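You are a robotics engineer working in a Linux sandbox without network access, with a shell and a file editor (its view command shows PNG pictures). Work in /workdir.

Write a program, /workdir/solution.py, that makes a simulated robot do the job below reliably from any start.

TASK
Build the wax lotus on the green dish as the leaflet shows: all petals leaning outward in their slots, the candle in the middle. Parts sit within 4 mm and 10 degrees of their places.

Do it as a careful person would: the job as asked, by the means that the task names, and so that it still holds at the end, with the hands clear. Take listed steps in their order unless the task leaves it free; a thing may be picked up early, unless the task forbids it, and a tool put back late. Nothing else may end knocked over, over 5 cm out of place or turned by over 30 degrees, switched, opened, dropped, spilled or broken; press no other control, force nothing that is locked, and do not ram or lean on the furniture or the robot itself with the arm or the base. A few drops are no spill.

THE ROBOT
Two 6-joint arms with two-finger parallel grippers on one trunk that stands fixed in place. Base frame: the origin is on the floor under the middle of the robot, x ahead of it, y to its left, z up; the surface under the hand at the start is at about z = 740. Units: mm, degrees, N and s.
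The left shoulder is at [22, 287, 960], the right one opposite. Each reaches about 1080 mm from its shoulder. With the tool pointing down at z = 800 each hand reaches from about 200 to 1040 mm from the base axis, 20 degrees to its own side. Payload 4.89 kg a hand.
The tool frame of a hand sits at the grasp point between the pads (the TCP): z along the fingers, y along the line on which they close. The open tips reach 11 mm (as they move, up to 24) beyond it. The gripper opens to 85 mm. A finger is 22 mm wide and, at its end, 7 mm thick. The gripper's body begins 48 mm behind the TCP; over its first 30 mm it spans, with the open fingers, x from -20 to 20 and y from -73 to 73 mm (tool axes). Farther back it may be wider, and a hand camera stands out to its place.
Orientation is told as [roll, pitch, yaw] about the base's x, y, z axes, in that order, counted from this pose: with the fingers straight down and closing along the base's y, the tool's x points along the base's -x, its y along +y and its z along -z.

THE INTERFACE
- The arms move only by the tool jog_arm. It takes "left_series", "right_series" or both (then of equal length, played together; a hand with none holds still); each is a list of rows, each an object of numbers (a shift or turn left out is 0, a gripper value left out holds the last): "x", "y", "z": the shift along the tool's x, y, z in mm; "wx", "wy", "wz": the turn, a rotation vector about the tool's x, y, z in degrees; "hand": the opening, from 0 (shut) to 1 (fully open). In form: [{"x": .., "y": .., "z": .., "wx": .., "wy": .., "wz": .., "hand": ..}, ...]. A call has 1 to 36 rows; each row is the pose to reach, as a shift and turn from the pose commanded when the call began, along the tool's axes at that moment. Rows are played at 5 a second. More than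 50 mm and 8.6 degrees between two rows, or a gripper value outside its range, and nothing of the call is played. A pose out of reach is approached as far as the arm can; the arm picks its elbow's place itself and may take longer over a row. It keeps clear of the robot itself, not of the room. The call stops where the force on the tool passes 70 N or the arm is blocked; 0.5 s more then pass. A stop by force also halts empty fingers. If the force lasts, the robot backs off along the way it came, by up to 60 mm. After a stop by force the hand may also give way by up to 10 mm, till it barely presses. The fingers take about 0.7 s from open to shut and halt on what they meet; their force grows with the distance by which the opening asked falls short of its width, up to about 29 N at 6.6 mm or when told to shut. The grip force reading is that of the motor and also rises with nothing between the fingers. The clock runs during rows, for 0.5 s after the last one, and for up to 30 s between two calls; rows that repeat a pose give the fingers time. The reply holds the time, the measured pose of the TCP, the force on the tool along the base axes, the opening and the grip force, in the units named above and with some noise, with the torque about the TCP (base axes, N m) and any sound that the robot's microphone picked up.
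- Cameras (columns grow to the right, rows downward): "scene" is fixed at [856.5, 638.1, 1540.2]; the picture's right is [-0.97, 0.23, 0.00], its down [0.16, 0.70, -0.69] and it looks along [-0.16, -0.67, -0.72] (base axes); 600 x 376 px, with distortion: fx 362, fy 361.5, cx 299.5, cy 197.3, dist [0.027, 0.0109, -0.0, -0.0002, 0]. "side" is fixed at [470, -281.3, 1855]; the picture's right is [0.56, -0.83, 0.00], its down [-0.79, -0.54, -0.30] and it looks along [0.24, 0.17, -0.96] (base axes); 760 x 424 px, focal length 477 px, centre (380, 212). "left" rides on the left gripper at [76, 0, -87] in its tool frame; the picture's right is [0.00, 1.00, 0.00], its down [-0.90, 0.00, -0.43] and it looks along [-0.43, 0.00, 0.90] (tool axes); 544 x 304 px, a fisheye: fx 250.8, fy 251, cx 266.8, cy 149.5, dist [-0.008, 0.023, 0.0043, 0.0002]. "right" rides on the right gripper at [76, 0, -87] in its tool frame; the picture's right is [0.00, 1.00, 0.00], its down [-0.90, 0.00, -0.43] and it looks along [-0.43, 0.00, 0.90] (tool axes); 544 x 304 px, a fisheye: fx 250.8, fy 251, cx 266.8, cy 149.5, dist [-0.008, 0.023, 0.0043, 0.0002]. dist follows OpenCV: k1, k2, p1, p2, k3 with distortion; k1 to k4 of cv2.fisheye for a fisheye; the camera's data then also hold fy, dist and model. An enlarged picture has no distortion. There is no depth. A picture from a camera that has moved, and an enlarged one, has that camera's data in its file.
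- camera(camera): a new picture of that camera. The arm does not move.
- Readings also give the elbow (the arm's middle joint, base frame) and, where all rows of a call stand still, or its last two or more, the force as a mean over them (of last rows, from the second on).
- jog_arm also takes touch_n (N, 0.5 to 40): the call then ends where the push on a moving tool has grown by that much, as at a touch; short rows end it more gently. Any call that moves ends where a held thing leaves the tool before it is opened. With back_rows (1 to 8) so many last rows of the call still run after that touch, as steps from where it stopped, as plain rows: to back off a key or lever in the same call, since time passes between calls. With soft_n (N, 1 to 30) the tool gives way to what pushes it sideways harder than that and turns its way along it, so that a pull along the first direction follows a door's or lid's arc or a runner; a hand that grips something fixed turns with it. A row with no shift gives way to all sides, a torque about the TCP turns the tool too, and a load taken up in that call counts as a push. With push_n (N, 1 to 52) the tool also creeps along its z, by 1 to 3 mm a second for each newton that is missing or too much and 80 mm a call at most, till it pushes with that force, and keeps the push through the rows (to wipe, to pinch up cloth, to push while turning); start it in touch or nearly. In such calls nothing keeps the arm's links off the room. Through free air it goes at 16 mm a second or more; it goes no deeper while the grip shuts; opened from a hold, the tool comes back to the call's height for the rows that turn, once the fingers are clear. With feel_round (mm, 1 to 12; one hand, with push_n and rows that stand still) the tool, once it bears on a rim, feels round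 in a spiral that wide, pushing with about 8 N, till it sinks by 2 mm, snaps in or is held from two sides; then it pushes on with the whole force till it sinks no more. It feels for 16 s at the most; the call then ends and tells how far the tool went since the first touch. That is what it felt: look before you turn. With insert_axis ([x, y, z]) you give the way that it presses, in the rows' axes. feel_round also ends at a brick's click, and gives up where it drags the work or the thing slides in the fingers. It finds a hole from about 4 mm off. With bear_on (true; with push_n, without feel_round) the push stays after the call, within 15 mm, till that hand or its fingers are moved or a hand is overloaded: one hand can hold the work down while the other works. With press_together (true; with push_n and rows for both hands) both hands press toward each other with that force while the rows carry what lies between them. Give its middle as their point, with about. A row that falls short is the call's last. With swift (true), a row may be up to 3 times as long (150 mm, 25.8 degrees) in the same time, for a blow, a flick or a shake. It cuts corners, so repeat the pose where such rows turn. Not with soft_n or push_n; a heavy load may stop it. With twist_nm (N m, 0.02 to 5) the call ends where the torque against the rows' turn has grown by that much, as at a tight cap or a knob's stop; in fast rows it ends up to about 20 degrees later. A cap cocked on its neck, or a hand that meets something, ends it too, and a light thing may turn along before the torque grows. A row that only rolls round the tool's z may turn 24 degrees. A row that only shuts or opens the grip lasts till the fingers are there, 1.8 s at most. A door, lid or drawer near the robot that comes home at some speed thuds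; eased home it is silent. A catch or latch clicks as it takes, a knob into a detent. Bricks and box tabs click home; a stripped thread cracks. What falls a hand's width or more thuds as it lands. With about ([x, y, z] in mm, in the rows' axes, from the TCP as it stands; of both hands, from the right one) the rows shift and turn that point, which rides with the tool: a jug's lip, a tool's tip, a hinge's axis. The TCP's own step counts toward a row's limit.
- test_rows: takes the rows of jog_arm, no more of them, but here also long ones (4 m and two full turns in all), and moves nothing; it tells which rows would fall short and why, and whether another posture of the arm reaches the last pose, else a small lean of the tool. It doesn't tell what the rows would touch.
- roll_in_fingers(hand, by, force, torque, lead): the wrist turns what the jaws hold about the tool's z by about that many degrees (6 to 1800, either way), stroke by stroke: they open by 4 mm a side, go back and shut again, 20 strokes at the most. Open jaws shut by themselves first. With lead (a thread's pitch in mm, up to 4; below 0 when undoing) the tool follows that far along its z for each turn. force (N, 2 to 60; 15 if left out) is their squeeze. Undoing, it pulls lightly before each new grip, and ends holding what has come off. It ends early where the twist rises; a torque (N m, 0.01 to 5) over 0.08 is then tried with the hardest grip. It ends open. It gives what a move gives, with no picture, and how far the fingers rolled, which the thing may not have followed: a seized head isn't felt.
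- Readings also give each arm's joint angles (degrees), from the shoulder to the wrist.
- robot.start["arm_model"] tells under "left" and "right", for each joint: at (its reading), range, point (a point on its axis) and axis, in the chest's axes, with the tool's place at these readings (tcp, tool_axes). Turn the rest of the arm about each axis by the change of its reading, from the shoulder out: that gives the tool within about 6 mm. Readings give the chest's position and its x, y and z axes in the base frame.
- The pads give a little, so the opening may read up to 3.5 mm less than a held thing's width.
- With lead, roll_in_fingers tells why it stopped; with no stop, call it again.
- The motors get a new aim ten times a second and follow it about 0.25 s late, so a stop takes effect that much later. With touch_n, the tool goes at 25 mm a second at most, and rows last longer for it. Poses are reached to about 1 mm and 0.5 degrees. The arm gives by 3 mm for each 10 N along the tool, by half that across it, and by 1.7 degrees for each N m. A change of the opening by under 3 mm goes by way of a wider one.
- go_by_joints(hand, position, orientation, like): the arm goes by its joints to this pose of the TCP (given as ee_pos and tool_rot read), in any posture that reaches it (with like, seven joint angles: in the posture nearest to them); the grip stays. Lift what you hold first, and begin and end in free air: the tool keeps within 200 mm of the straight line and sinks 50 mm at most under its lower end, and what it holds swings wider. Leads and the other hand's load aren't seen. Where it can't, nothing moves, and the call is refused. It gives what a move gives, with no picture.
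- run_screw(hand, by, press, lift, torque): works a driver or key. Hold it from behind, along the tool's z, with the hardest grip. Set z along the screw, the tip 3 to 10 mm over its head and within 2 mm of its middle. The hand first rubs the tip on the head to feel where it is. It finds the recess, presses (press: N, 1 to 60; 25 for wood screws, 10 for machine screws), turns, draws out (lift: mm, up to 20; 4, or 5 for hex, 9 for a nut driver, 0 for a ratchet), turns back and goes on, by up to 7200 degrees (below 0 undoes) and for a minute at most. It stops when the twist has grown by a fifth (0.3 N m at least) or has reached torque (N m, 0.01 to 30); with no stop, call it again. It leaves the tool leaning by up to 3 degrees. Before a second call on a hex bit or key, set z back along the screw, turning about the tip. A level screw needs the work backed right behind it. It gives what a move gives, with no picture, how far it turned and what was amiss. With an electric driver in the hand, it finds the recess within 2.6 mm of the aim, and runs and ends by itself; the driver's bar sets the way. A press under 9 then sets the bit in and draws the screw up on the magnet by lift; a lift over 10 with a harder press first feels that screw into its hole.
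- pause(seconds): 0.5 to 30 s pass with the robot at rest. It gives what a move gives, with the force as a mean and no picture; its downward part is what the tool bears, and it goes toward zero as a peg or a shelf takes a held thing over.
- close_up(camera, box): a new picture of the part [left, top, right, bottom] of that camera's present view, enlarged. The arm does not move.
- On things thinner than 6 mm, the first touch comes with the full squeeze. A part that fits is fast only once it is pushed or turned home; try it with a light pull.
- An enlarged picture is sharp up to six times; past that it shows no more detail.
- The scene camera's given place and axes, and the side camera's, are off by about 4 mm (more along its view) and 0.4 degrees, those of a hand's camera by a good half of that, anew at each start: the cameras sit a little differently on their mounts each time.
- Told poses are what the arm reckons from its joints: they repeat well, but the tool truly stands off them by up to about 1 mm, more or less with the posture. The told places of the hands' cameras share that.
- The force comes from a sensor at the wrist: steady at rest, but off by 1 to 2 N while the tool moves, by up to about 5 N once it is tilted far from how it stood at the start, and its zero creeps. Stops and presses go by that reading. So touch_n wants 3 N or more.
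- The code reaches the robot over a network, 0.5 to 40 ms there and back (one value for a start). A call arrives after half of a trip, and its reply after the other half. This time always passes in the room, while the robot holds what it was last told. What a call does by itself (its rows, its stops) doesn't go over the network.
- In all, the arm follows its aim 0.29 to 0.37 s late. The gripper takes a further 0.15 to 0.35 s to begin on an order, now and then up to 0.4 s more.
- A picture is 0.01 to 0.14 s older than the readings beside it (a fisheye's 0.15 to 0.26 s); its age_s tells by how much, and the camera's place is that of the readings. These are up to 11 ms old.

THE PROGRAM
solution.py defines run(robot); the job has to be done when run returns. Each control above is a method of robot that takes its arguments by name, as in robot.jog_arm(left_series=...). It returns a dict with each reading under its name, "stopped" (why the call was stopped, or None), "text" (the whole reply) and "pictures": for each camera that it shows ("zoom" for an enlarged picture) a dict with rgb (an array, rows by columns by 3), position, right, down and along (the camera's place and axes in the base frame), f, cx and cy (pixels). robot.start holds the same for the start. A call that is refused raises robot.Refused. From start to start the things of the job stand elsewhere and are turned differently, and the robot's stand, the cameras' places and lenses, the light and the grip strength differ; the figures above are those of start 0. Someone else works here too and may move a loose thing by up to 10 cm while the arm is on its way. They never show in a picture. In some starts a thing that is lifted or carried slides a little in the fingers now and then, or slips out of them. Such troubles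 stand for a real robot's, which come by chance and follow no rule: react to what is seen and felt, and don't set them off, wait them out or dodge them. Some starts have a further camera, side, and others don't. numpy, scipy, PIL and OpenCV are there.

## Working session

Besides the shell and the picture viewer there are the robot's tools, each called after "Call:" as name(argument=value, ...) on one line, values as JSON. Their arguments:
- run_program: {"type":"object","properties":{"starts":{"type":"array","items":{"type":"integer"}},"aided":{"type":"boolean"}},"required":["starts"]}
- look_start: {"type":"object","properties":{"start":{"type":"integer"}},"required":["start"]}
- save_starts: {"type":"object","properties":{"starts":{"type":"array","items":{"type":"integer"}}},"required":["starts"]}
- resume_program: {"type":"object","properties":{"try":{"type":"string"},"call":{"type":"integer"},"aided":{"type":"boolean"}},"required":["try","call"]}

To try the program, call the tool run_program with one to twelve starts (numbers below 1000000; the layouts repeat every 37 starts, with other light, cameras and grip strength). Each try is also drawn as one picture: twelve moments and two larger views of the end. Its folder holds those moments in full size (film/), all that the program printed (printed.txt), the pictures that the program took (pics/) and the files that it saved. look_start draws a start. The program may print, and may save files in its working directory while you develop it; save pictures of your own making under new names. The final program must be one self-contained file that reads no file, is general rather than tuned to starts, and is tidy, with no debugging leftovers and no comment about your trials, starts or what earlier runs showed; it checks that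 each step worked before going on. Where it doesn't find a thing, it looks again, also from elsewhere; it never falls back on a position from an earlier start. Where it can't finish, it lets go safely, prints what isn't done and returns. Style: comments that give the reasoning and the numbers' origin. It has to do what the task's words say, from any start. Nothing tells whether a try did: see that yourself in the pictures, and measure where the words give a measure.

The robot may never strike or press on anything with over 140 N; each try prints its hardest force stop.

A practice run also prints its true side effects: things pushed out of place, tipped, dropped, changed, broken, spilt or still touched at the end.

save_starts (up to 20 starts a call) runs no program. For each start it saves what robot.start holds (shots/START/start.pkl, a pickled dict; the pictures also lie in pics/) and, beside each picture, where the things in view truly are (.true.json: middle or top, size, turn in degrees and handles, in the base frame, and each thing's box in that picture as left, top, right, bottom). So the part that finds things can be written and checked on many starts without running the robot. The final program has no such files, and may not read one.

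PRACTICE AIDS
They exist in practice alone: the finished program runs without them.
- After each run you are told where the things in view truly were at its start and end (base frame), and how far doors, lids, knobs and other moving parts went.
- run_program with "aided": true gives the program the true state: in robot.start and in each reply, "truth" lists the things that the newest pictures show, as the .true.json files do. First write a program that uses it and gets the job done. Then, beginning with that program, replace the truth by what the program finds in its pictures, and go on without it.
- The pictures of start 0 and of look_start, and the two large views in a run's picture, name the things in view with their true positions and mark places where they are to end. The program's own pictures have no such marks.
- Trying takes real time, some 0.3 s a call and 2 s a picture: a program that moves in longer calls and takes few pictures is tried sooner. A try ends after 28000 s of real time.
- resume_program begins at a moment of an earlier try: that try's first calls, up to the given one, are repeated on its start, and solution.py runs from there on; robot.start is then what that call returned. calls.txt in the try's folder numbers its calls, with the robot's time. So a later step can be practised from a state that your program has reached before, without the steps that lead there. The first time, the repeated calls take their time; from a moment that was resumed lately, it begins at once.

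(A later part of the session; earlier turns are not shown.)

```bash
cd /workdir && ls && cat build.sh && wc -l src/*.py
```

```text
build.sh
pics
runs
shots
solution.py
src
src_014
start0
tmp
#!/bin/sh
# ./build.sh [extra python line]  -> debug build;  ./build.sh final -> clean build
cd /workdir
if [ "$1" = final ]; then cat src/head.py src/kin.py src/hand.py src/cam.py src/shapes.py src/dish.py src/find.py src/plan.py src/job.py | grep -v '# DEBUG' > solution.py
else cat src/head.py src/kin.py src/hand.py src/cam.py src/shapes.py src/dish.py src/find.py src/plan.py src/job.py src/debug.py > solution.py; echo "$1" >> solution.py; fi
python -c "import ast;ast.parse(open('solution.py').read())" && wc -l solution.py
    64 src/base.py
   154 src/cam.py
    51 src/debug.py
   127 src/dish.py
    17 src/ex1.py
    20 src/ex2.py
    54 src/ex3.py
    33 src/ex4.py
    29 src/ex5.py
    27 src/ex6.py
    53 src/ex7.py
    25 src/ex8.py
    28 src/exlib.py
    53 src/exp_ins.py
   343 src/find.py
    54 src/hand.py
    12 src/head.py
   716 src/job.py
   187 src/kin.py
   361 src/plan.py
   129 src/shapes.py
  2537 total
```

```bash
cd /workdir && cat src/head.py src/kin.py src/hand.py src/cam.py
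```

```text
import copy
import functools
import heapq
import itertools
import math

import cv2
import numpy as np
from scipy.sparse import csr_matrix
from scipy.spatial import ConvexHull, cKDTree
from scipy.spatial.transform import Rotation

# ---------------------------------------------------------------- geometry helpers
UP = np.array([0., 0., 1.])
DOWN = np.diag([-1., 1., -1.])      # the tool's axes at roll = pitch = yaw = 0


def unit(v):
    return np.asarray(v, float) / np.linalg.norm(v)


def cross(a, b):
    return np.array([a[1] * b[2] - a[2] * b[1], a[2] * b[0] - a[0] * b[2], a[0] * b[1] - a[1] * b[0]])


def turn(vector):
    """Rotation matrix of a rotation vector given in degrees."""
    return cv2.Rodrigues(np.radians(np.asarray(vector, float)))[0]


def turn_of(R):
    return Rotation.from_matrix(R).as_rotvec(degrees=True)


def rot_x(a):
    return turn([a, 0, 0])


def rot_y(a):
    return turn([0, a, 0])


def rot_z(a):
    return turn([0, 0, a])


def angle(a, b):
    return math.degrees(math.acos(max(-1., min(1., float(unit(a) @ unit(b))))))


class Pose:
    """A rigid placement. pose @ pose chains, pose(points) maps points."""

    def __init__(self, R=None, p=(0, 0, 0)):
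        self.R = np.eye(3) if R is None else np.asarray(R, float)
        self.p = np.asarray(p, float)

    def __matmul__(self, other):
        return Pose(self.R @ other.R, self.R @ other.p + self.p)

    def __call__(self, points):
        return np.asarray(points, float) @ self.R.T + self.p

    def inv(self):
        return Pose(self.R.T, -self.R.T @ self.p)

    def shifted(self, d):
        return Pose(self.R, self.p + d)

    def backed(self, d):
        """The same pose, d mm back along its own z."""
        return self.shifted(-d * self.R[:, 2])

    def gap(self, other):
        return np.linalg.norm(self.p - other.p), np.linalg.norm(turn_of(self.R.T @ other.R))


# ---------------------------------------------------------------- the arms
# Link lengths as they follow from the joint points in robot.start["arm_model"].
UPPER, FORE, SIDEWAYS, WRIST, TOOL = 425., 392., 134., 100., 242.
ROLL_LIMIT = 171.                   # the last joint stops at 175 degrees
SPAN = 809.                         # from shoulder to wrist; at 817 mm the elbow is stretched


def tip_reach(width):
    """How far the finger tips stand beyond the TCP: they swing on 57 mm links, from 11 mm to 24 mm."""
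    return 11 + 0.935 * (math.sqrt(57.15 ** 2 - (width / 2 - 4.9) ** 2) - 43.)


class Arm:
    """One arm: its kinematics, and moves given in the base frame."""

    def __init__(self, robot, side):
        self.robot, self.side = robot, side
        self.sign = 1 if side == 'right' else -1
        self.base = np.array(robot.start['chest position']) + robot.start['arm_model'][side]['point'][0]
        self.offset = np.zeros(3)                       # added to told places, so that both arms agree on the dish
        self.read(robot.start)
        self.aim = self.pose
        self.opening = 85.

    def read(self, reply):
        get = lambda name: reply[f'{self.side}_{name}']
        R = Rotation.from_euler('xyz', get('tool_rot'), degrees=True).as_matrix() @ DOWN
        self.pose = Pose(R, get('ee_pos') + self.offset)
        self.width, self.force = get('width'), np.array(get('ft_force'))
        self.reply = reply

    def wrist_axes(self, p, z):
        """For a TCP and tool direction: the wrist's centre, the arm plane's normal, the wrist's cross axis."""
        centre = p - TOOL * z
        d = centre - self.base
        pan = math.atan2(d[1], d[0]) - math.asin(self.sign * SIDEWAYS / max(math.hypot(d[0], d[1]), 2 * SIDEWAYS))
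        normal = np.array([-math.sin(pan), math.cos(pan), 0.])
        return centre, normal, unit(cross(z, normal))

    def roll(self, pose):
        """The last joint's angle, counted about the tool's z."""
        axis = self.wrist_axes(pose.p, pose.R[:, 2])[2]
        return math.degrees(math.atan2(axis @ pose.R[:, 1], -axis @ pose.R[:, 0]))

    def pose_of(self, p, z, roll):
        x = -self.wrist_axes(p, z)[2]
        return Pose(np.c_[x, cross(z, x), z] @ rot_z(roll), p)

    def joints(self, pose):
        """Elbow, two wrist points and wrist centre for a pose, or None where the arm cannot stand so."""
        z = pose.R[:, 2]
        centre, normal, axis = self.wrist_axes(pose.p, z)
        ahead = cross(normal, UP)
        wrist = centre - WRIST * axis
        r, h = (wrist - self.base) @ ahead, wrist[2] - self.base[2]
        span = math.hypot(r, h)
        # Stay off the stretched elbow, the folded elbow, the lined-up wrist and the roll's stop.
        if not 260 < span < SPAN or abs(z @ normal) > 0.88 or abs(self.roll(pose)) > ROLL_LIMIT:
            return None
        lift = math.atan2(h, r) + math.acos((span ** 2 + UPPER ** 2 - FORE ** 2) / (2 * span * UPPER))
        elbow = self.base + UPPER * (math.cos(lift) * ahead + math.sin(lift) * UP) + 7 * self.sign * normal
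        return elbow, wrist - 127 * self.sign * normal, wrist, centre

    def eased(self, pose, about=None):
        """The pose, leaning outward (about the TCP, or a point) as far as it takes to reach it: a degree gains 4 mm."""
        pivot = Pose(p=pose.p if about is None else about)
        for _ in range(5):
            centre, normal, axis = self.wrist_axes(pose.p, pose.R[:, 2])
            way = centre - WRIST * axis - self.base
            excess = np.linalg.norm(way - (way @ normal) * normal) - (SPAN - 0.3)
            if excess < 0.2:
                break
            pose = pivot @ Pose(turn(-normal * min(excess / 4, 6))) @ pivot.inv() @ pose
        return pose

    def line(self, a, b, step=45., spin=8.):
        """Poses from a to b: the TCP goes straight and the roll never passes its stop."""
        roll_a, roll_b = self.roll(a), self.roll(b)
        gap, turned = a.gap(b)
        n = max(1, math.ceil(gap / step), math.ceil(max(turned, abs(roll_b - roll_a) * 0.8) / spin))
        while True:
            poses = [a] + [self.pose_of(a.p + (b.p - a.p) * t, unit(a.R[:, 2] * (1 - t) + b.R[:, 2] * t),
                                        roll_a + (roll_b - roll_a) * t) for t in np.arange(1, n) / n] + [b]
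            poses = [self.eased(pose) for pose in poses]
            if max(u.gap(v)[1] for u, v in zip(poses, poses[1:])) <= spin + 0.3:
                return poses[1:]
            n = math.ceil(n * 1.15)

    def play(self, poses, opening=None, **options):
        """Play poses as rows. Returns why it stopped, or None."""
        if opening is not None:
            self.opening = opening
        while poses:
            rows = []
            for pose in poses[:36]:
                step = self.aim.inv() @ pose
                spin = turn_of(step.R)
                if np.linalg.norm(spin) > 165:      # a rotation vector flips at 180 degrees
                    break
                rows.append(dict(zip(('x', 'y', 'z', 'wx', 'wy', 'wz'), map(float, np.r_[step.p, spin]))))
                if opening is not None:
                    rows[-1]['hand'] = min(1., opening / 85.)
            reply = self.robot.jog_arm(**{self.side + '_series': rows}, **options)
            self.read(reply)
            self.aim, poses = poses[len(rows) - 1], poses[len(rows):]
            off, turned = self.aim.gap(self.pose)
            if reply['stopped'] or off > 12 or turned > 5:
                self.aim = self.pose
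                return reply['stopped'] or 'fell short'
        # Rows count from the robot's own aim, which creeps from call to call; at rest the reading tells it.
        self.aim = self.pose
        return None

    def move(self, *goals, opening=None, step=45., spin=8., rest=2, **options):
        poses = [self.aim]
        for goal in goals:
            if max(goal.gap(poses[-1])) > 0.01 or goal is goals[-1]:
                poses += self.line(poses[-1], goal, step, spin)
        return self.play(poses[1:] + poses[-1:] * rest, opening, **options)

    def grip(self, opening):
        self.play([self.aim] * 3, opening)


@functools.lru_cache(maxsize=None)
def hand_boxes(opening, shut=None):
    """Boxes around the gripper in its tool frame, measured in pictures: their middles and half sizes.

    With shut, they hold all that the fingers sweep between the two widths. The first eight are the fingers."""
    shut = opening if shut is None else shut
    h, g, t, u = opening / 2, shut / 2, tip_reach(shut), tip_reach(opening)
    fingers = [(11, g, h + 7, u - 38, t),                       # pad
               (8, g + 6, h + 13.5, u - 38, t - 4),             # the bar behind it
               (13.5, g + 1, h + 17, u - 50, t - 31),
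               (13.5, g + 4, h + 30, u - 56, t - 40),           # knuckle
               (19.5, min(g + 1, max(12, g - 12)), h + 36 - h / 9, u - 62, t - 46),       # links
               (19.5, 0, 58 + h / 3, -95, t - 60)]
    boxes = [(-x, x, *sorted((side * y0, side * y1)), z0, z1) for x, y0, y1, z0, z1 in fingers for side in (1, -1)]
    boxes += [(-32, 32, -44, 44, -100, -62), (-42, 42, -42, 42, -190, -95),     # body and flange
              (40, 102, -24, 24, -128, -78), (-85, -35, -25, 25, -130, -80)]    # camera, and the box opposite
    boxes = np.array(boxes, float).reshape(-1, 3, 2)
    return boxes.mean(2), np.ptp(boxes, axis=2) / 2


def box_gap(points, middles, halves):
    """The least distance from points to boxes; below zero for a point inside one."""
    if not len(points):
        return 99.
    d = abs(points.T - middles[:, :, None]) - halves[:, :, None]
    return float((np.linalg.norm(np.maximum(d, 0), axis=1) + np.minimum(d.max(1), 0)).min())


@functools.lru_cache(maxsize=None)
def hand_balls(opening):
    """Balls (x, y, z, radius) around all of the gripper but its fingers."""
    h, t = opening / 2, tip_reach(opening)
    links = [(0, side * y, z, r) for side in (1, -1)
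             for y, z, r in ((h + 8, t - 62, 22), (h + 23 - h / 9, t - 60, 22), (38 + h / 3, -72, 27))]
    return np.array(links + [(0, 0, -95, 48), (0, 0, -135, 48), (0, 0, -185, 48), (80, 0, -102, 33), (-60, 0, -105, 36)])


def arm_balls(arm, pose, opening):
    """Balls around the arm and the gripper's body, or None where the arm cannot stand so."""
    joints = arm.joints(pose)
    if joints is None:
        return None
    elbow, end, wrist, centre = joints
    hand = hand_balls(round(opening))
    # The wrist's housings are 80 mm thick and stand out by 58 mm; the elbow's is 120 mm thick.
    links = [(*(elbow + (end - elbow) * t), 72 if t == 0 else 48) for t in (0, .2, .4, .6, .8)]
    links += [(*end, 60), (*(end + wrist) / 2, 48), (*wrist, 60), (*(wrist + centre) / 2, 48), (*centre, 60)]
    return np.r_[np.c_[pose(hand[:, :3]), hand[:, 3]], links]


def ball_gap(a, b):
    return (np.linalg.norm(a[:, None, :3] - b[:, :3], axis=2) - a[:, 3:] - b[:, 3]).min()


# ---------------------------------------------------------------- pictures
TABLE = 740.
# The hand camera in the tool frame: its axes are the picture's right, its down and the line of view.
CAMERA = Pose(np.array([[0, 1., 0], [-0.9023, 0, -0.4311], [-0.4311, 0, 0.9023]]).T, [76., 0, -87.])


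def ramp(x, low, high):
    """0 at low, 1 at high."""
    return np.clip((x - low) / (high - low), 0, 1)


def blur(image, sigma):
    return cv2.GaussianBlur(image, (0, 0), sigma)


class View:
    """An enlarged (hence undistorted) picture with the place that it was taken from.

    Colours are taken relative to the table's, which takes out exposure and colour cast.
    screens are the things that may stand in the way, each as a pose and the boxes around it."""

    def __init__(self, picture, table, tool, mount, screens):
        self.picture, self.table, self.screens = picture, table, screens
        # The place told with a picture stands up to 2 mm off the told tool pose, and it is the tool that must fit.
        self.told = tool @ CAMERA
        self.pose = self.mounted = self.told @ mount
        self.f, self.centre = picture['f'], np.array([picture['cx'], picture['cy']])
        self.size = np.array(picture['rgb'].shape[1::-1])
        self.maps, self.depths = {}, None

    def colours(self, sigma=0.7):
        if sigma not in self.maps:
            self.maps[sigma] = blur(self.picture['rgb'].astype(np.float32), sigma) / np.float32(self.table)
        return self.maps[sigma]

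    def share(self, kind):
        """Per pixel, from 0 to 1: how much it looks like this material (red and blue are logs of R/G and B/G)."""
        if kind not in self.maps:
            r, bright, b = cv2.split(np.log(self.colours(1.2 if kind == 'white' else 0.7) + 0.03))
            red, blue = r - bright, b - bright
            tests = {'red': lambda: (ramp(red, 0.36, 0.52), ramp(blue, -0.2, -0.05)),
                     'pink': lambda: (ramp(red, 0.08, 0.2), ramp(red, 0.6, 0.48), ramp(blue, -0.1, -0.02)),
                     'green': lambda: (ramp(red, -0.06, -0.16), ramp(blue, 0.15, 0.05)),
                     'wood': lambda: (ramp(red, 0.05, 0.13), ramp(blue, -0.07, -0.17), ramp(red + blue / 3, 0, 0.05)),
                     'candle': lambda: (ramp(blue, -0.15, -0.35), ramp(red, -0.05, 0), ramp(red + blue / 3, 0.05, 0)),
                     'white': lambda: (ramp(self.pallor(red, blue, bright), 0.012, 0.036), ramp(red, -0.07, -0.03),
                                       ramp(red, 0.12, 0.07), ramp(bright, -0.65, -0.45)),
                     # Lit from the side, white wax has the table's colour; it then stands out on all else only.
                     'pale': lambda: (np.maximum(self.share('white'), 0.6), ramp(red, -0.08, -0.04), ramp(red, 0.2, 0.13),
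                                      ramp(blue, -0.24, -0.16), ramp(bright, -1.3, -0.9))}
            self.maps[kind] = np.minimum.reduce(tests[kind]())
        return self.maps[kind]

    def pallor(self, red, blue, bright):
        """White wax and paper are 0.045 bluer than the table next to them, whose own tint drifts as much."""
        small = [cv2.resize(image, (68, 68), interpolation=cv2.INTER_AREA) for image in (red, blue, bright)]
        grey = (abs(small[0]) < 0.06) & (abs(small[1]) < 0.07) & (small[2] > -0.5)
        sigma, plain = min(12, 4 * self.scale(self.lift(self.centre, TABLE)) + 1), grey
        for _ in range(4):
            tint = blur(plain * small[1], sigma) / (blur(np.float32(plain), sigma) + 0.02)
            plain = grey & (abs(small[1] - tint + 0.008) < 0.018)
        return blue - cv2.resize(tint, tuple(self.size))

    def project(self, points):
        local = (points - self.pose.p) @ self.pose.R
        return local[..., :2] / np.maximum(local[..., 2:], 1.) * self.f + self.centre

    def rays(self, pixels):
        flat = (np.asarray(pixels, float) - self.centre) / self.f
        return np.concatenate([flat, np.ones_like(flat[..., :1])], -1) @ self.pose.R.T

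    def lift(self, pixels, height):
        """Where the rays of these pixels meet a level plane."""
        rays = self.rays(pixels)
        return self.pose.p + rays * (height - self.pose.p[2]) / np.minimum(rays[..., 2:], -0.01)

    def scale(self, point):
        """Pixels per mm at a point."""
        return self.f / max((point - self.pose.p) @ self.pose.R[:, 2], 1.)

    def holds(self, pixels, margin=2):
        return ((pixels >= margin) & (pixels < self.size - 1 - margin)).all(-1)

    def behind(self, things):
        """From now on these things hide what lies behind them; their nearest point counts in each 3 mm cell."""
        points = np.concatenate([thing.cloud for thing in things] + [np.zeros((0, 3))])
        points = points[self.holds(self.project(points))]
        depths = (points - self.pose.p) @ self.pose.R[:, 2]
        self.cell = 3 * self.f / max(80., np.median(np.r_[depths, 200]))
        self.depths = np.full(np.int32(self.size / self.cell) + 1, np.inf)
        np.minimum.at(self.depths, tuple(np.int32(self.project(points) / self.cell).T), depths)
        return self

    def shows(self, points, margin=2):
        """Which points are in the picture and not behind a screen or a thing."""
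        pixels = self.project(points)
        seen = self.holds(pixels, margin)
        if self.depths is not None:
            nearest = self.depths[tuple(np.int32(pixels[seen] / self.cell).T)]
            seen[seen] = (points[seen] - self.pose.p) @ self.pose.R[:, 2] < nearest + 3
        for pose, (middles, halves) in self.screens:
            back = pose.inv()
            eye = back(self.pose.p)
            ways = np.float32(1 / (back(points[seen]) - eye + 1e-6)).T
            outside = (abs(eye - middles) > halves).any(1)      # leaves out the camera's own box
            mid, half = np.float32(middles - eye)[outside, :, None] * ways, np.float32(halves)[outside, :, None] * abs(ways)
            enter, leave = (mid - half).max(1), (mid + half).min(1)
            seen[seen] = ~((enter < leave) & (leave > 0) & (enter < 0.99)).any(0)
        return seen

    def sample(self, image, pixels):
        return cv2.remap(image, np.ascontiguousarray(pixels, np.float32), None, cv2.INTER_LINEAR,
                         borderMode=cv2.BORDER_REPLICATE)


def viewpoint(point, yaw, slant, distance, above=8.):
    """The tool pose whose camera sees a point from this far, slant degrees off the vertical.

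    The point comes to lie `above` degrees over the picture's centre, clear of the fingers."""
    R = rot_z(yaw) @ rot_y(25.5 - above - slant) @ DOWN
    ray = rot_z(yaw) @ rot_y(-slant) @ -UP
    return Pose(R, point - ray * distance - R @ CAMERA.p)


def find_edges(view, kind, pixels, normals, reach, score):
    """Search along each normal for the best edge. Returns its offset in pixels and its score.

    score rates each edge by the colour step across it and the material's share on its two sides."""
    pace = max(0.5, reach / 12)
    steps = np.arange(-math.ceil(reach / pace) - 5, math.ceil(reach / pace) + 6) * pace
    line = pixels[:, None] + normals[:, None] * steps[:, None]
    colours, share = view.sample(view.colours(), line), view.sample(view.share(kind), line)
    step = colours[:, 2:-6] - colours[:, 6:-2]
    size = np.linalg.norm(step, axis=-1)
    peak = (size[:, 1:-1] >= size[:, :-2]) & (size[:, 1:-1] > size[:, 2:])
    rating, offsets = peak * score(step[:, 1:-1], share[:, :-10], share[:, 10:]), steps[5:-5]
    rows, best = np.arange(len(pixels)), np.argmax(rating * (1 - 0.4 * (offsets / reach) ** 2), 1)
    a, b, c = (size[rows, best + k] for k in range(3))
    fine = np.clip(0.5 * (a - c) / np.minimum(a - 2 * b + c, -1e-6), -0.5, 0.5)
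    return offsets[best] + fine * pace, rating[rows, best]


def solve(misses, spread, noise, start=None, rounds=4):
    """Robust least squares: misses(x) is good to `noise`, and x is expected within `spread` of zero."""
    x = np.zeros(len(spread)) if start is None else start
    for k in range(rounds):
        miss = misses(x)
        if k == 0:
            slope = np.stack([(misses(x + step) - miss) / 0.01 for step in 0.01 * np.eye(len(x))], 1)
        weighted = slope.T / (noise ** 2 + miss ** 2)
        x = x - np.linalg.solve(weighted @ slope + np.diag(spread ** -2.), weighted @ miss + x / spread ** 2)
    return x
```

```bash
cd /workdir && cat src/shapes.py src/dish.py
```

```text
# ---------------------------------------------------------------- the things' shapes
# All sizes were measured in close pictures. A petal's frame: the origin is under its tab,
# x runs across the blade, y the way that it leans and z up the tab.
# Per kind of blade: half width, length of the spine, the spine's lean at the foot, its bend up to the tip.
BLADES = {'red': (25., 69.3, 48.3, 20.), 'pink': (22., 61.8, 32.5, 6.8), 'white': (16., 50.3, 19.5, -11.)}
CANDLE_RADIUS, CANDLE_HEIGHT = 11., 86.


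def hull(vertices, pose=Pose()):
    """A convex piece: its vertices, and its triangles wound anticlockwise from outside."""
    vertices = pose(vertices)
    solid = ConvexHull(vertices)
    faces = solid.simplices.copy()
    a, b, c = (vertices[faces[:, k]] for k in range(3))
    inward = (np.cross(b - a, c - a) * solid.equations[:, :3]).sum(1) < 0
    faces[inward] = faces[inward, ::-1]
    return vertices, faces


def block(a, b, low, high, bevel=0., pose=Pose()):
    return hull([[sx * (a - bevel * (k != 0)), sy * (b - bevel * (k != 1)), z + sz * bevel * (k != 2)]
                 for sx in (1, -1) for sy in (1, -1) for z, sz in ((low, 1), (high, -1))
                 for k in range(3 if bevel else 1)], pose)


def lathe(*profile):
    return hull([rot_z(bearing) @ [radius, 0, z] for radius, z in profile for bearing in range(0, 360, 12)])


def blade_surface(kind, s, u):
    """Points in the middle of a blade, at s (0 foot, 1 tip) and u (-1 to 1 across), and the spine's normal.

    The spine is an arc, the half width a power of a sine, and the blade is cupped by 0.31 of that."""
    width, length, lean, bend = BLADES[kind]
    s, u = np.broadcast_arrays(np.asarray(s, float), u)
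    chord, slope = np.radians(lean + bend * s / 2), np.radians(lean + bend * s)
    along = length * s * np.sinc(bend * s / 360)
    normal = np.stack([0 * s, -np.cos(slope), np.sin(slope)], -1)
    end = np.where(s < 0.5, 5.1, 0.9)
    half = end + (width - end) * abs(np.sin(np.pi * s)) ** 0.82
    spine = np.stack([half * u, 0.6 + along * np.sin(chord), 17.7 + along * np.cos(chord)], -1)
    return spine + (0.31 * half * u * u)[..., None] * normal, normal


def blade(kind):
    s = np.array([0, .07, .14, .22, .3, .38, .46, .54, .62, .7, .78, .85, .91, .96, 1])
    middle, normal = blade_surface(kind, s[:, None], np.linspace(-1, 1, 7))
    rings = np.concatenate([middle + normal, (middle - normal)[:, ::-1]], 1)        # 2 mm thick
    index = np.arange(rings.size // 3).reshape(len(s), 14)
    after = np.roll(index, -1, 1)
    quads = np.concatenate([np.stack([index[:-1], after[:-1], after[1:], index[1:]], -1).reshape(-1, 4),
                            [[j, 13 - j, 12 - j, j + 1] for j in range(6)],
                            [index[-1, [j, j + 1, 12 - j, 13 - j]] for j in range(6)]])
    return rings.reshape(-1, 3), np.concatenate([quads[:, [0, 1, 2]], quads[:, [0, 2, 3]]])


class Shape:
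    """A triangle mesh, joined from closed pieces, with a cloud of points on it that lie about `pace` apart."""

    def __init__(self, pace, *pieces):
        self.vertices = np.concatenate([v for v, _ in pieces])
        firsts = np.cumsum([0] + [len(v) for v, _ in pieces])
        self.faces = np.concatenate([f + first for (_, f), first in zip(pieces, firsts)])
        sides = np.sort(self.faces[:, [0, 1, 1, 2, 2, 0]].reshape(-1, 2), 1)
        order = np.lexsort(sides.T)
        self.edges, self.beside = sides[order[::2]], order.reshape(-1, 2) // 3
        corners = self.vertices[self.faces]
        normals = np.cross(corners[:, 1] - corners[:, 0], corners[:, 2] - corners[:, 0])
        normals /= np.linalg.norm(normals, axis=1)[:, None] + 1e-9
        creases = self.edges[np.prod(normals[self.beside], 1).sum(1) < 0.8]
        points = [np.linspace(a, b, int(2 * np.linalg.norm(a - b) / pace) + 2) for a, b in self.vertices[creases]]
        for triangle in corners:
            n = int(1.5 * np.ptp(triangle, axis=0).max() / pace) + 2
            i, j = np.triu_indices(n + 1)
            points.append(np.c_[i, j - i, n - j] / n @ triangle)
        points = np.concatenate(points)                 # the creases come first, so thinning keeps them
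        self.cloud = points[np.unique(np.round(points / pace), axis=0, return_index=True)[1]]
        self.middle = self.cloud.mean(0)
        self.few = self.cloud[::max(1, len(self.cloud) // 70)]

    def silhouette(self, flat, size):
        """The mask of the shape in a picture of this size, from the vertices' places in it, and the near faces."""
        a, b, c = (flat[self.faces[:, k]] for k in range(3))
        front = (b - a)[:, 0] * (c - a)[:, 1] < (b - a)[:, 1] * (c - a)[:, 0]
        mask = np.zeros(tuple(size[::-1]), np.uint8)
        for triangle in np.int32(np.clip(flat, -3e4, 3e4) * 16)[self.faces[front]]:
            cv2.fillConvexPoly(mask, triangle, 1, cv2.LINE_8, 4)
        return mask, front

    def outline(self, flat, pace):
        """About every `pace` along the silhouette's border: a point of the shape, and the outward normal."""
        low, zoom = flat.min(0), 280 / np.ptp(flat, axis=0).max()
        mask, front = self.silhouette((flat - low) * zoom + 10, (300, 300))
        edges = self.edges[front[self.beside[:, 0]] != front[self.beside[:, 1]]]
        runs = flat[edges[:, 1]] - flat[edges[:, 0]]
        lengths = np.linalg.norm(runs, axis=1) + 1e-9
        ends = np.cumsum(lengths)
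        marks = np.arange(pace / 2, ends[-1], pace)
        k = np.searchsorted(ends, marks)
        t = ((ends[k] - marks) / lengths[k])[:, None]
        spots, normals = flat[edges[k, 1]] - t * runs[k], runs[k, ::-1] * [1, -1] / lengths[k, None]
        # Of the folds, only those with the shape on just one side belong to the border.
        left, right = (mask[tuple(np.int32((spots - low) * zoom + 10.5 + d * normals).T[::-1])] for d in (-2, 2))
        points = self.vertices[edges[k, 1]] * (1 - t) + self.vertices[edges[k, 0]] * t
        return points[left != right], (normals * np.where(left, 1, -1)[:, None])[left != right]

    def stencils(self):
        """4200 turns of the shape, some 15 degrees apart, and a matrix that rates them all on a Patch."""
        turns, rows, cells, weights = [], [], [], []
        for k in range(140):                            # a golden-angle spiral of lines of view
            base = rot_y(math.degrees(math.acos(1 - (2 * k + 1) / 140))) @ rot_z(137.508 * k)
            flat = ((self.vertices - self.middle) @ base.T)[:, :2]
            border = ((self.outline(flat, 3.5)[0] - self.middle) @ base.T)[:, :2]
            inner = np.argwhere(self.silhouette(flat + 60, (121, 121))[0][::5, ::5])[:, ::-1] * 5 - 60.
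            layer = np.r_[np.zeros(len(border), int), np.ones(len(inner), int)]
            for spin in range(0, 360, 12):
                at = np.int32(np.r_[border, inner] @ rot_z(spin)[:2, :2].T / 1.5 + 40.5)
                rows.append(np.full(len(at), len(turns)))
                cells.append((layer * 81 + at[:, 1]) * 81 + at[:, 0])
                turns.append(rot_z(spin) @ base)
        rows, cells = np.concatenate(rows), np.concatenate(cells)
        return turns, csr_matrix((np.ones(len(rows), np.float32), (rows, cells)), (len(turns), 2 * 81 * 81))


SHAPES = {kind: Shape(2.2, block(6, 2.4, 0, 14, 0.5), block(7.5, 3.4, 12.6, 22, 0.9), blade(kind)) for kind in BLADES}
SHAPES['candle'] = Shape(3., lathe((CANDLE_RADIUS, 0), (CANDLE_RADIUS, CANDLE_HEIGHT - 1.5), (5.5, CANDLE_HEIGHT + 1.5)))


# ---------------------------------------------------------------- the dish
# Measured in close pictures. Per ring of slots: radius, height of the rims, first slot's bearing, count.
RINGS = {'red': (55., 25., 22.5, 8), 'pink': (39., 33., 30., 6), 'white': (24.5, 41., 0., 5)}
SLOT_OUT, SLOT_IN = (9.5, 5.6), (7.5, 3.55)         # half width and half depth of a slot's rim
SOCKET_OUT, SOCKET_IN, SOCKET_TOP = 15.55, 11.2, 47.5
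DISH_RADIUS = 81.6


def slots_of(kind):
    """Each slot's mouth in the dish's frame, with y pointing outward."""
    radius, height, first, count = RINGS[kind]
    return [Pose(rot_z(first + 360 * k / count - 90)) @ Pose(p=[0, radius, height]) for k in range(count)]


def rim_samples():
    """Points on the edges of all rims, each with the level direction that leads off the rim."""
    points, outward = [], []
    for mouth in (slot for kind in RINGS for slot in slots_of(kind)):
        for (a, b), way in ((SLOT_OUT, 1), (SLOT_IN, -1)):
            for side in (1, -1):
                points += [mouth([t * a, side * b, 0]) for t in (-.7, -.25, .25, .7)]
                points += [mouth([side * a, t * b, 0]) for t in (-.45, .45)]
                outward += [mouth.R[:, 1] * side * way] * 4 + [mouth.R[:, 0] * side * way] * 2
    for radius, way in ((SOCKET_OUT, 1), (SOCKET_IN, -1)):
        for bearing in range(0, 360, 12):
            points.append(rot_z(bearing) @ [radius, 0, SOCKET_TOP])
            outward.append(rot_z(bearing) @ [way, 0, 0])
    return np.array(points), np.array(outward)


RIM_POINTS, RIM_OUTWARD = rim_samples()


def rim_score(step, inside, outside):
    """A rim's top is lit, and beside it lies a darker, green wall."""
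    return np.maximum(step[..., 1], 0) * outside


def rim_edges(view, dish, reach_mm):
    """The rim samples found in a view: their index, where they were found, and the edge's normal."""
    points, outward = dish(RIM_POINTS), RIM_OUTWARD @ dish.R.T
    pixels = view.project(points)
    along = view.project(points + np.cross(outward, UP) * 0.1) - pixels
    normals = along[:, ::-1] * [1, -1] / np.linalg.norm(along, axis=1)[:, None]
    normals *= np.sign(((view.project(points + outward * 0.1) - pixels) * normals).sum(1))[:, None]
    offsets, scores = find_edges(view, 'green', pixels, normals, max(2., reach_mm * view.scale(dish.p)), rim_score)
    found = np.nonzero((scores > 0.025) & view.shows(points, 4))[0]
    return found, (pixels + normals * offsets[:, None])[found], normals[found]


def plan_grid(middle, half_x, half_y, pace, height):
    """Points of a level grid; rows run along y and columns along x."""
    x, y = np.meshgrid(np.arange(-half_x, half_x + .1, pace), np.arange(-half_y, half_y + .1, pace))
    return np.stack([x + middle[0], y + middle[1], 0 * x + height], -1)


def search_dish(view, near, reach=30, petals=()):
    """The dish's pose to about 1 mm, by trying all turns of its pattern on plan views.

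    petals are those that stand in it, with their poses in its own frame."""
    shade = np.log(view.colours()[..., 1] + 0.1)
    detail = np.tanh(6 * (shade - blur(shade, 2 * view.scale(near)))) * view.share('green')
    # A layer is an image, points of about one height, and their weights: 1 mm onto a rim is light, 1 mm off it dark.
    rings = [RIM_POINTS[:, 2] == height for height in np.unique(RIM_POINTS[:, 2])]
    layers = [(detail, np.r_[(RIM_POINTS - RIM_OUTWARD)[ring], (RIM_POINTS + RIM_OUTWARD)[ring]],
               np.repeat([1, -1], ring.sum())) for ring in rings]
    for kind in {petal.kind for petal in petals} & set(RINGS):
        points = np.concatenate([petal.pose(petal.shape.few) for petal in petals if petal.kind == kind])
        layers.append((view.share(kind), points, 0.3))
    half = int(max(np.hypot(*points[:, :2].T).max() for _, points, _ in layers)) + 2
    plans = [view.sample(image, view.project(plan_grid(near, half + reach, half + reach, 1, TABLE + points[:, 2].mean())))
             for image, points, _ in layers]
    best = (-np.inf, None)
    for yaw in np.arange(-180, 180, 1.5):
        total = 0
        for plan, (_, points, weights) in zip(plans, layers):
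            pattern, at = np.zeros((2 * half + 1,) * 2, np.float32), np.int32(points @ rot_z(yaw).T + half + 0.5)
            np.add.at(pattern, (at[:, 1], at[:, 0]), weights)
            total = total + cv2.matchTemplate(plan, pattern, cv2.TM_CCORR)
        _, score, _, (u, v) = cv2.minMaxLoc(total)
        if score > best[0]:
            best = (score, Pose(rot_z(yaw), [near[0] + u - reach, near[1] + v - reach, TABLE]))
    return best[1]


def fit_dish(views, dish, reaches, spread=(30, 30, 0.7, 20), calibrate=False):
    """Refine the level dish's pose; with calibrate, the mount of the camera that took the views as well.

    spread tells how far the pose may be off in x, y, z and yaw.
    Returns the pose, the mount, and how many rim samples agree with them and how many are shown."""
    def unpack(x):
        pose = Pose(rot_z(x[3]) @ dish.R, np.r_[dish.p[:2], TABLE] + x[:3])
        if not calibrate:
            return pose, None
        mount = Pose(turn(x[7:10]), x[4:7])
        for view, slack in zip(views, x[10:].reshape(-1, 3)):
            view.pose = (view.told @ mount).shifted(slack)
        return pose, mount

    def misses(x):
        pose = unpack(x)[0]
        return np.concatenate([((view.project(pose(RIM_POINTS[found])) - pixels) * normals).sum(1) / view.scale(pose.p)
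                               for view, (found, pixels, normals) in zip(views, edges)])

    # A mount is off by some 2 mm and 0.25 degrees, and each posture of the arm by some 0.4 mm.
    spread = np.array(list(spread) + ([2.2] * 3 + [0.25] * 3 + [0.4] * 3 * len(views) if calibrate else []))
    x = 0 * spread
    for reach in reaches:
        edges = [rim_edges(view, unpack(x)[0], reach) for view in views]
        x = solve(misses, spread, reach / 2.5, x)
    pose, mount = unpack(x)
    return pose, mount, (abs(misses(x)) < 0.3).sum(), sum(view.shows(pose(RIM_POINTS), 4).sum() for view in views)


def green_spot(view):
    """The middle of the largest green patch at the dish's height, or None."""
    count, labels = cv2.connectedComponents(np.uint8(view.share('green') > 0.7))
    best = (5000., None)                            # the dish covers 20000 square mm, its prints 4000 at most
    for k in np.nonzero(np.bincount(labels.ravel())[1:] > 200)[0] + 1:
        points = view.lift(np.argwhere(labels == k)[:, ::-1], TABLE + 15)
        area = len(points) / view.scale(points.mean(0)) ** 2
        if area > best[0]:
            outline = cv2.convexHull(points[:, :2].astype(np.float32))
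            best = (area, np.array([*cv2.minEnclosingCircle(outline)[0], TABLE]))
    return best[1]
```

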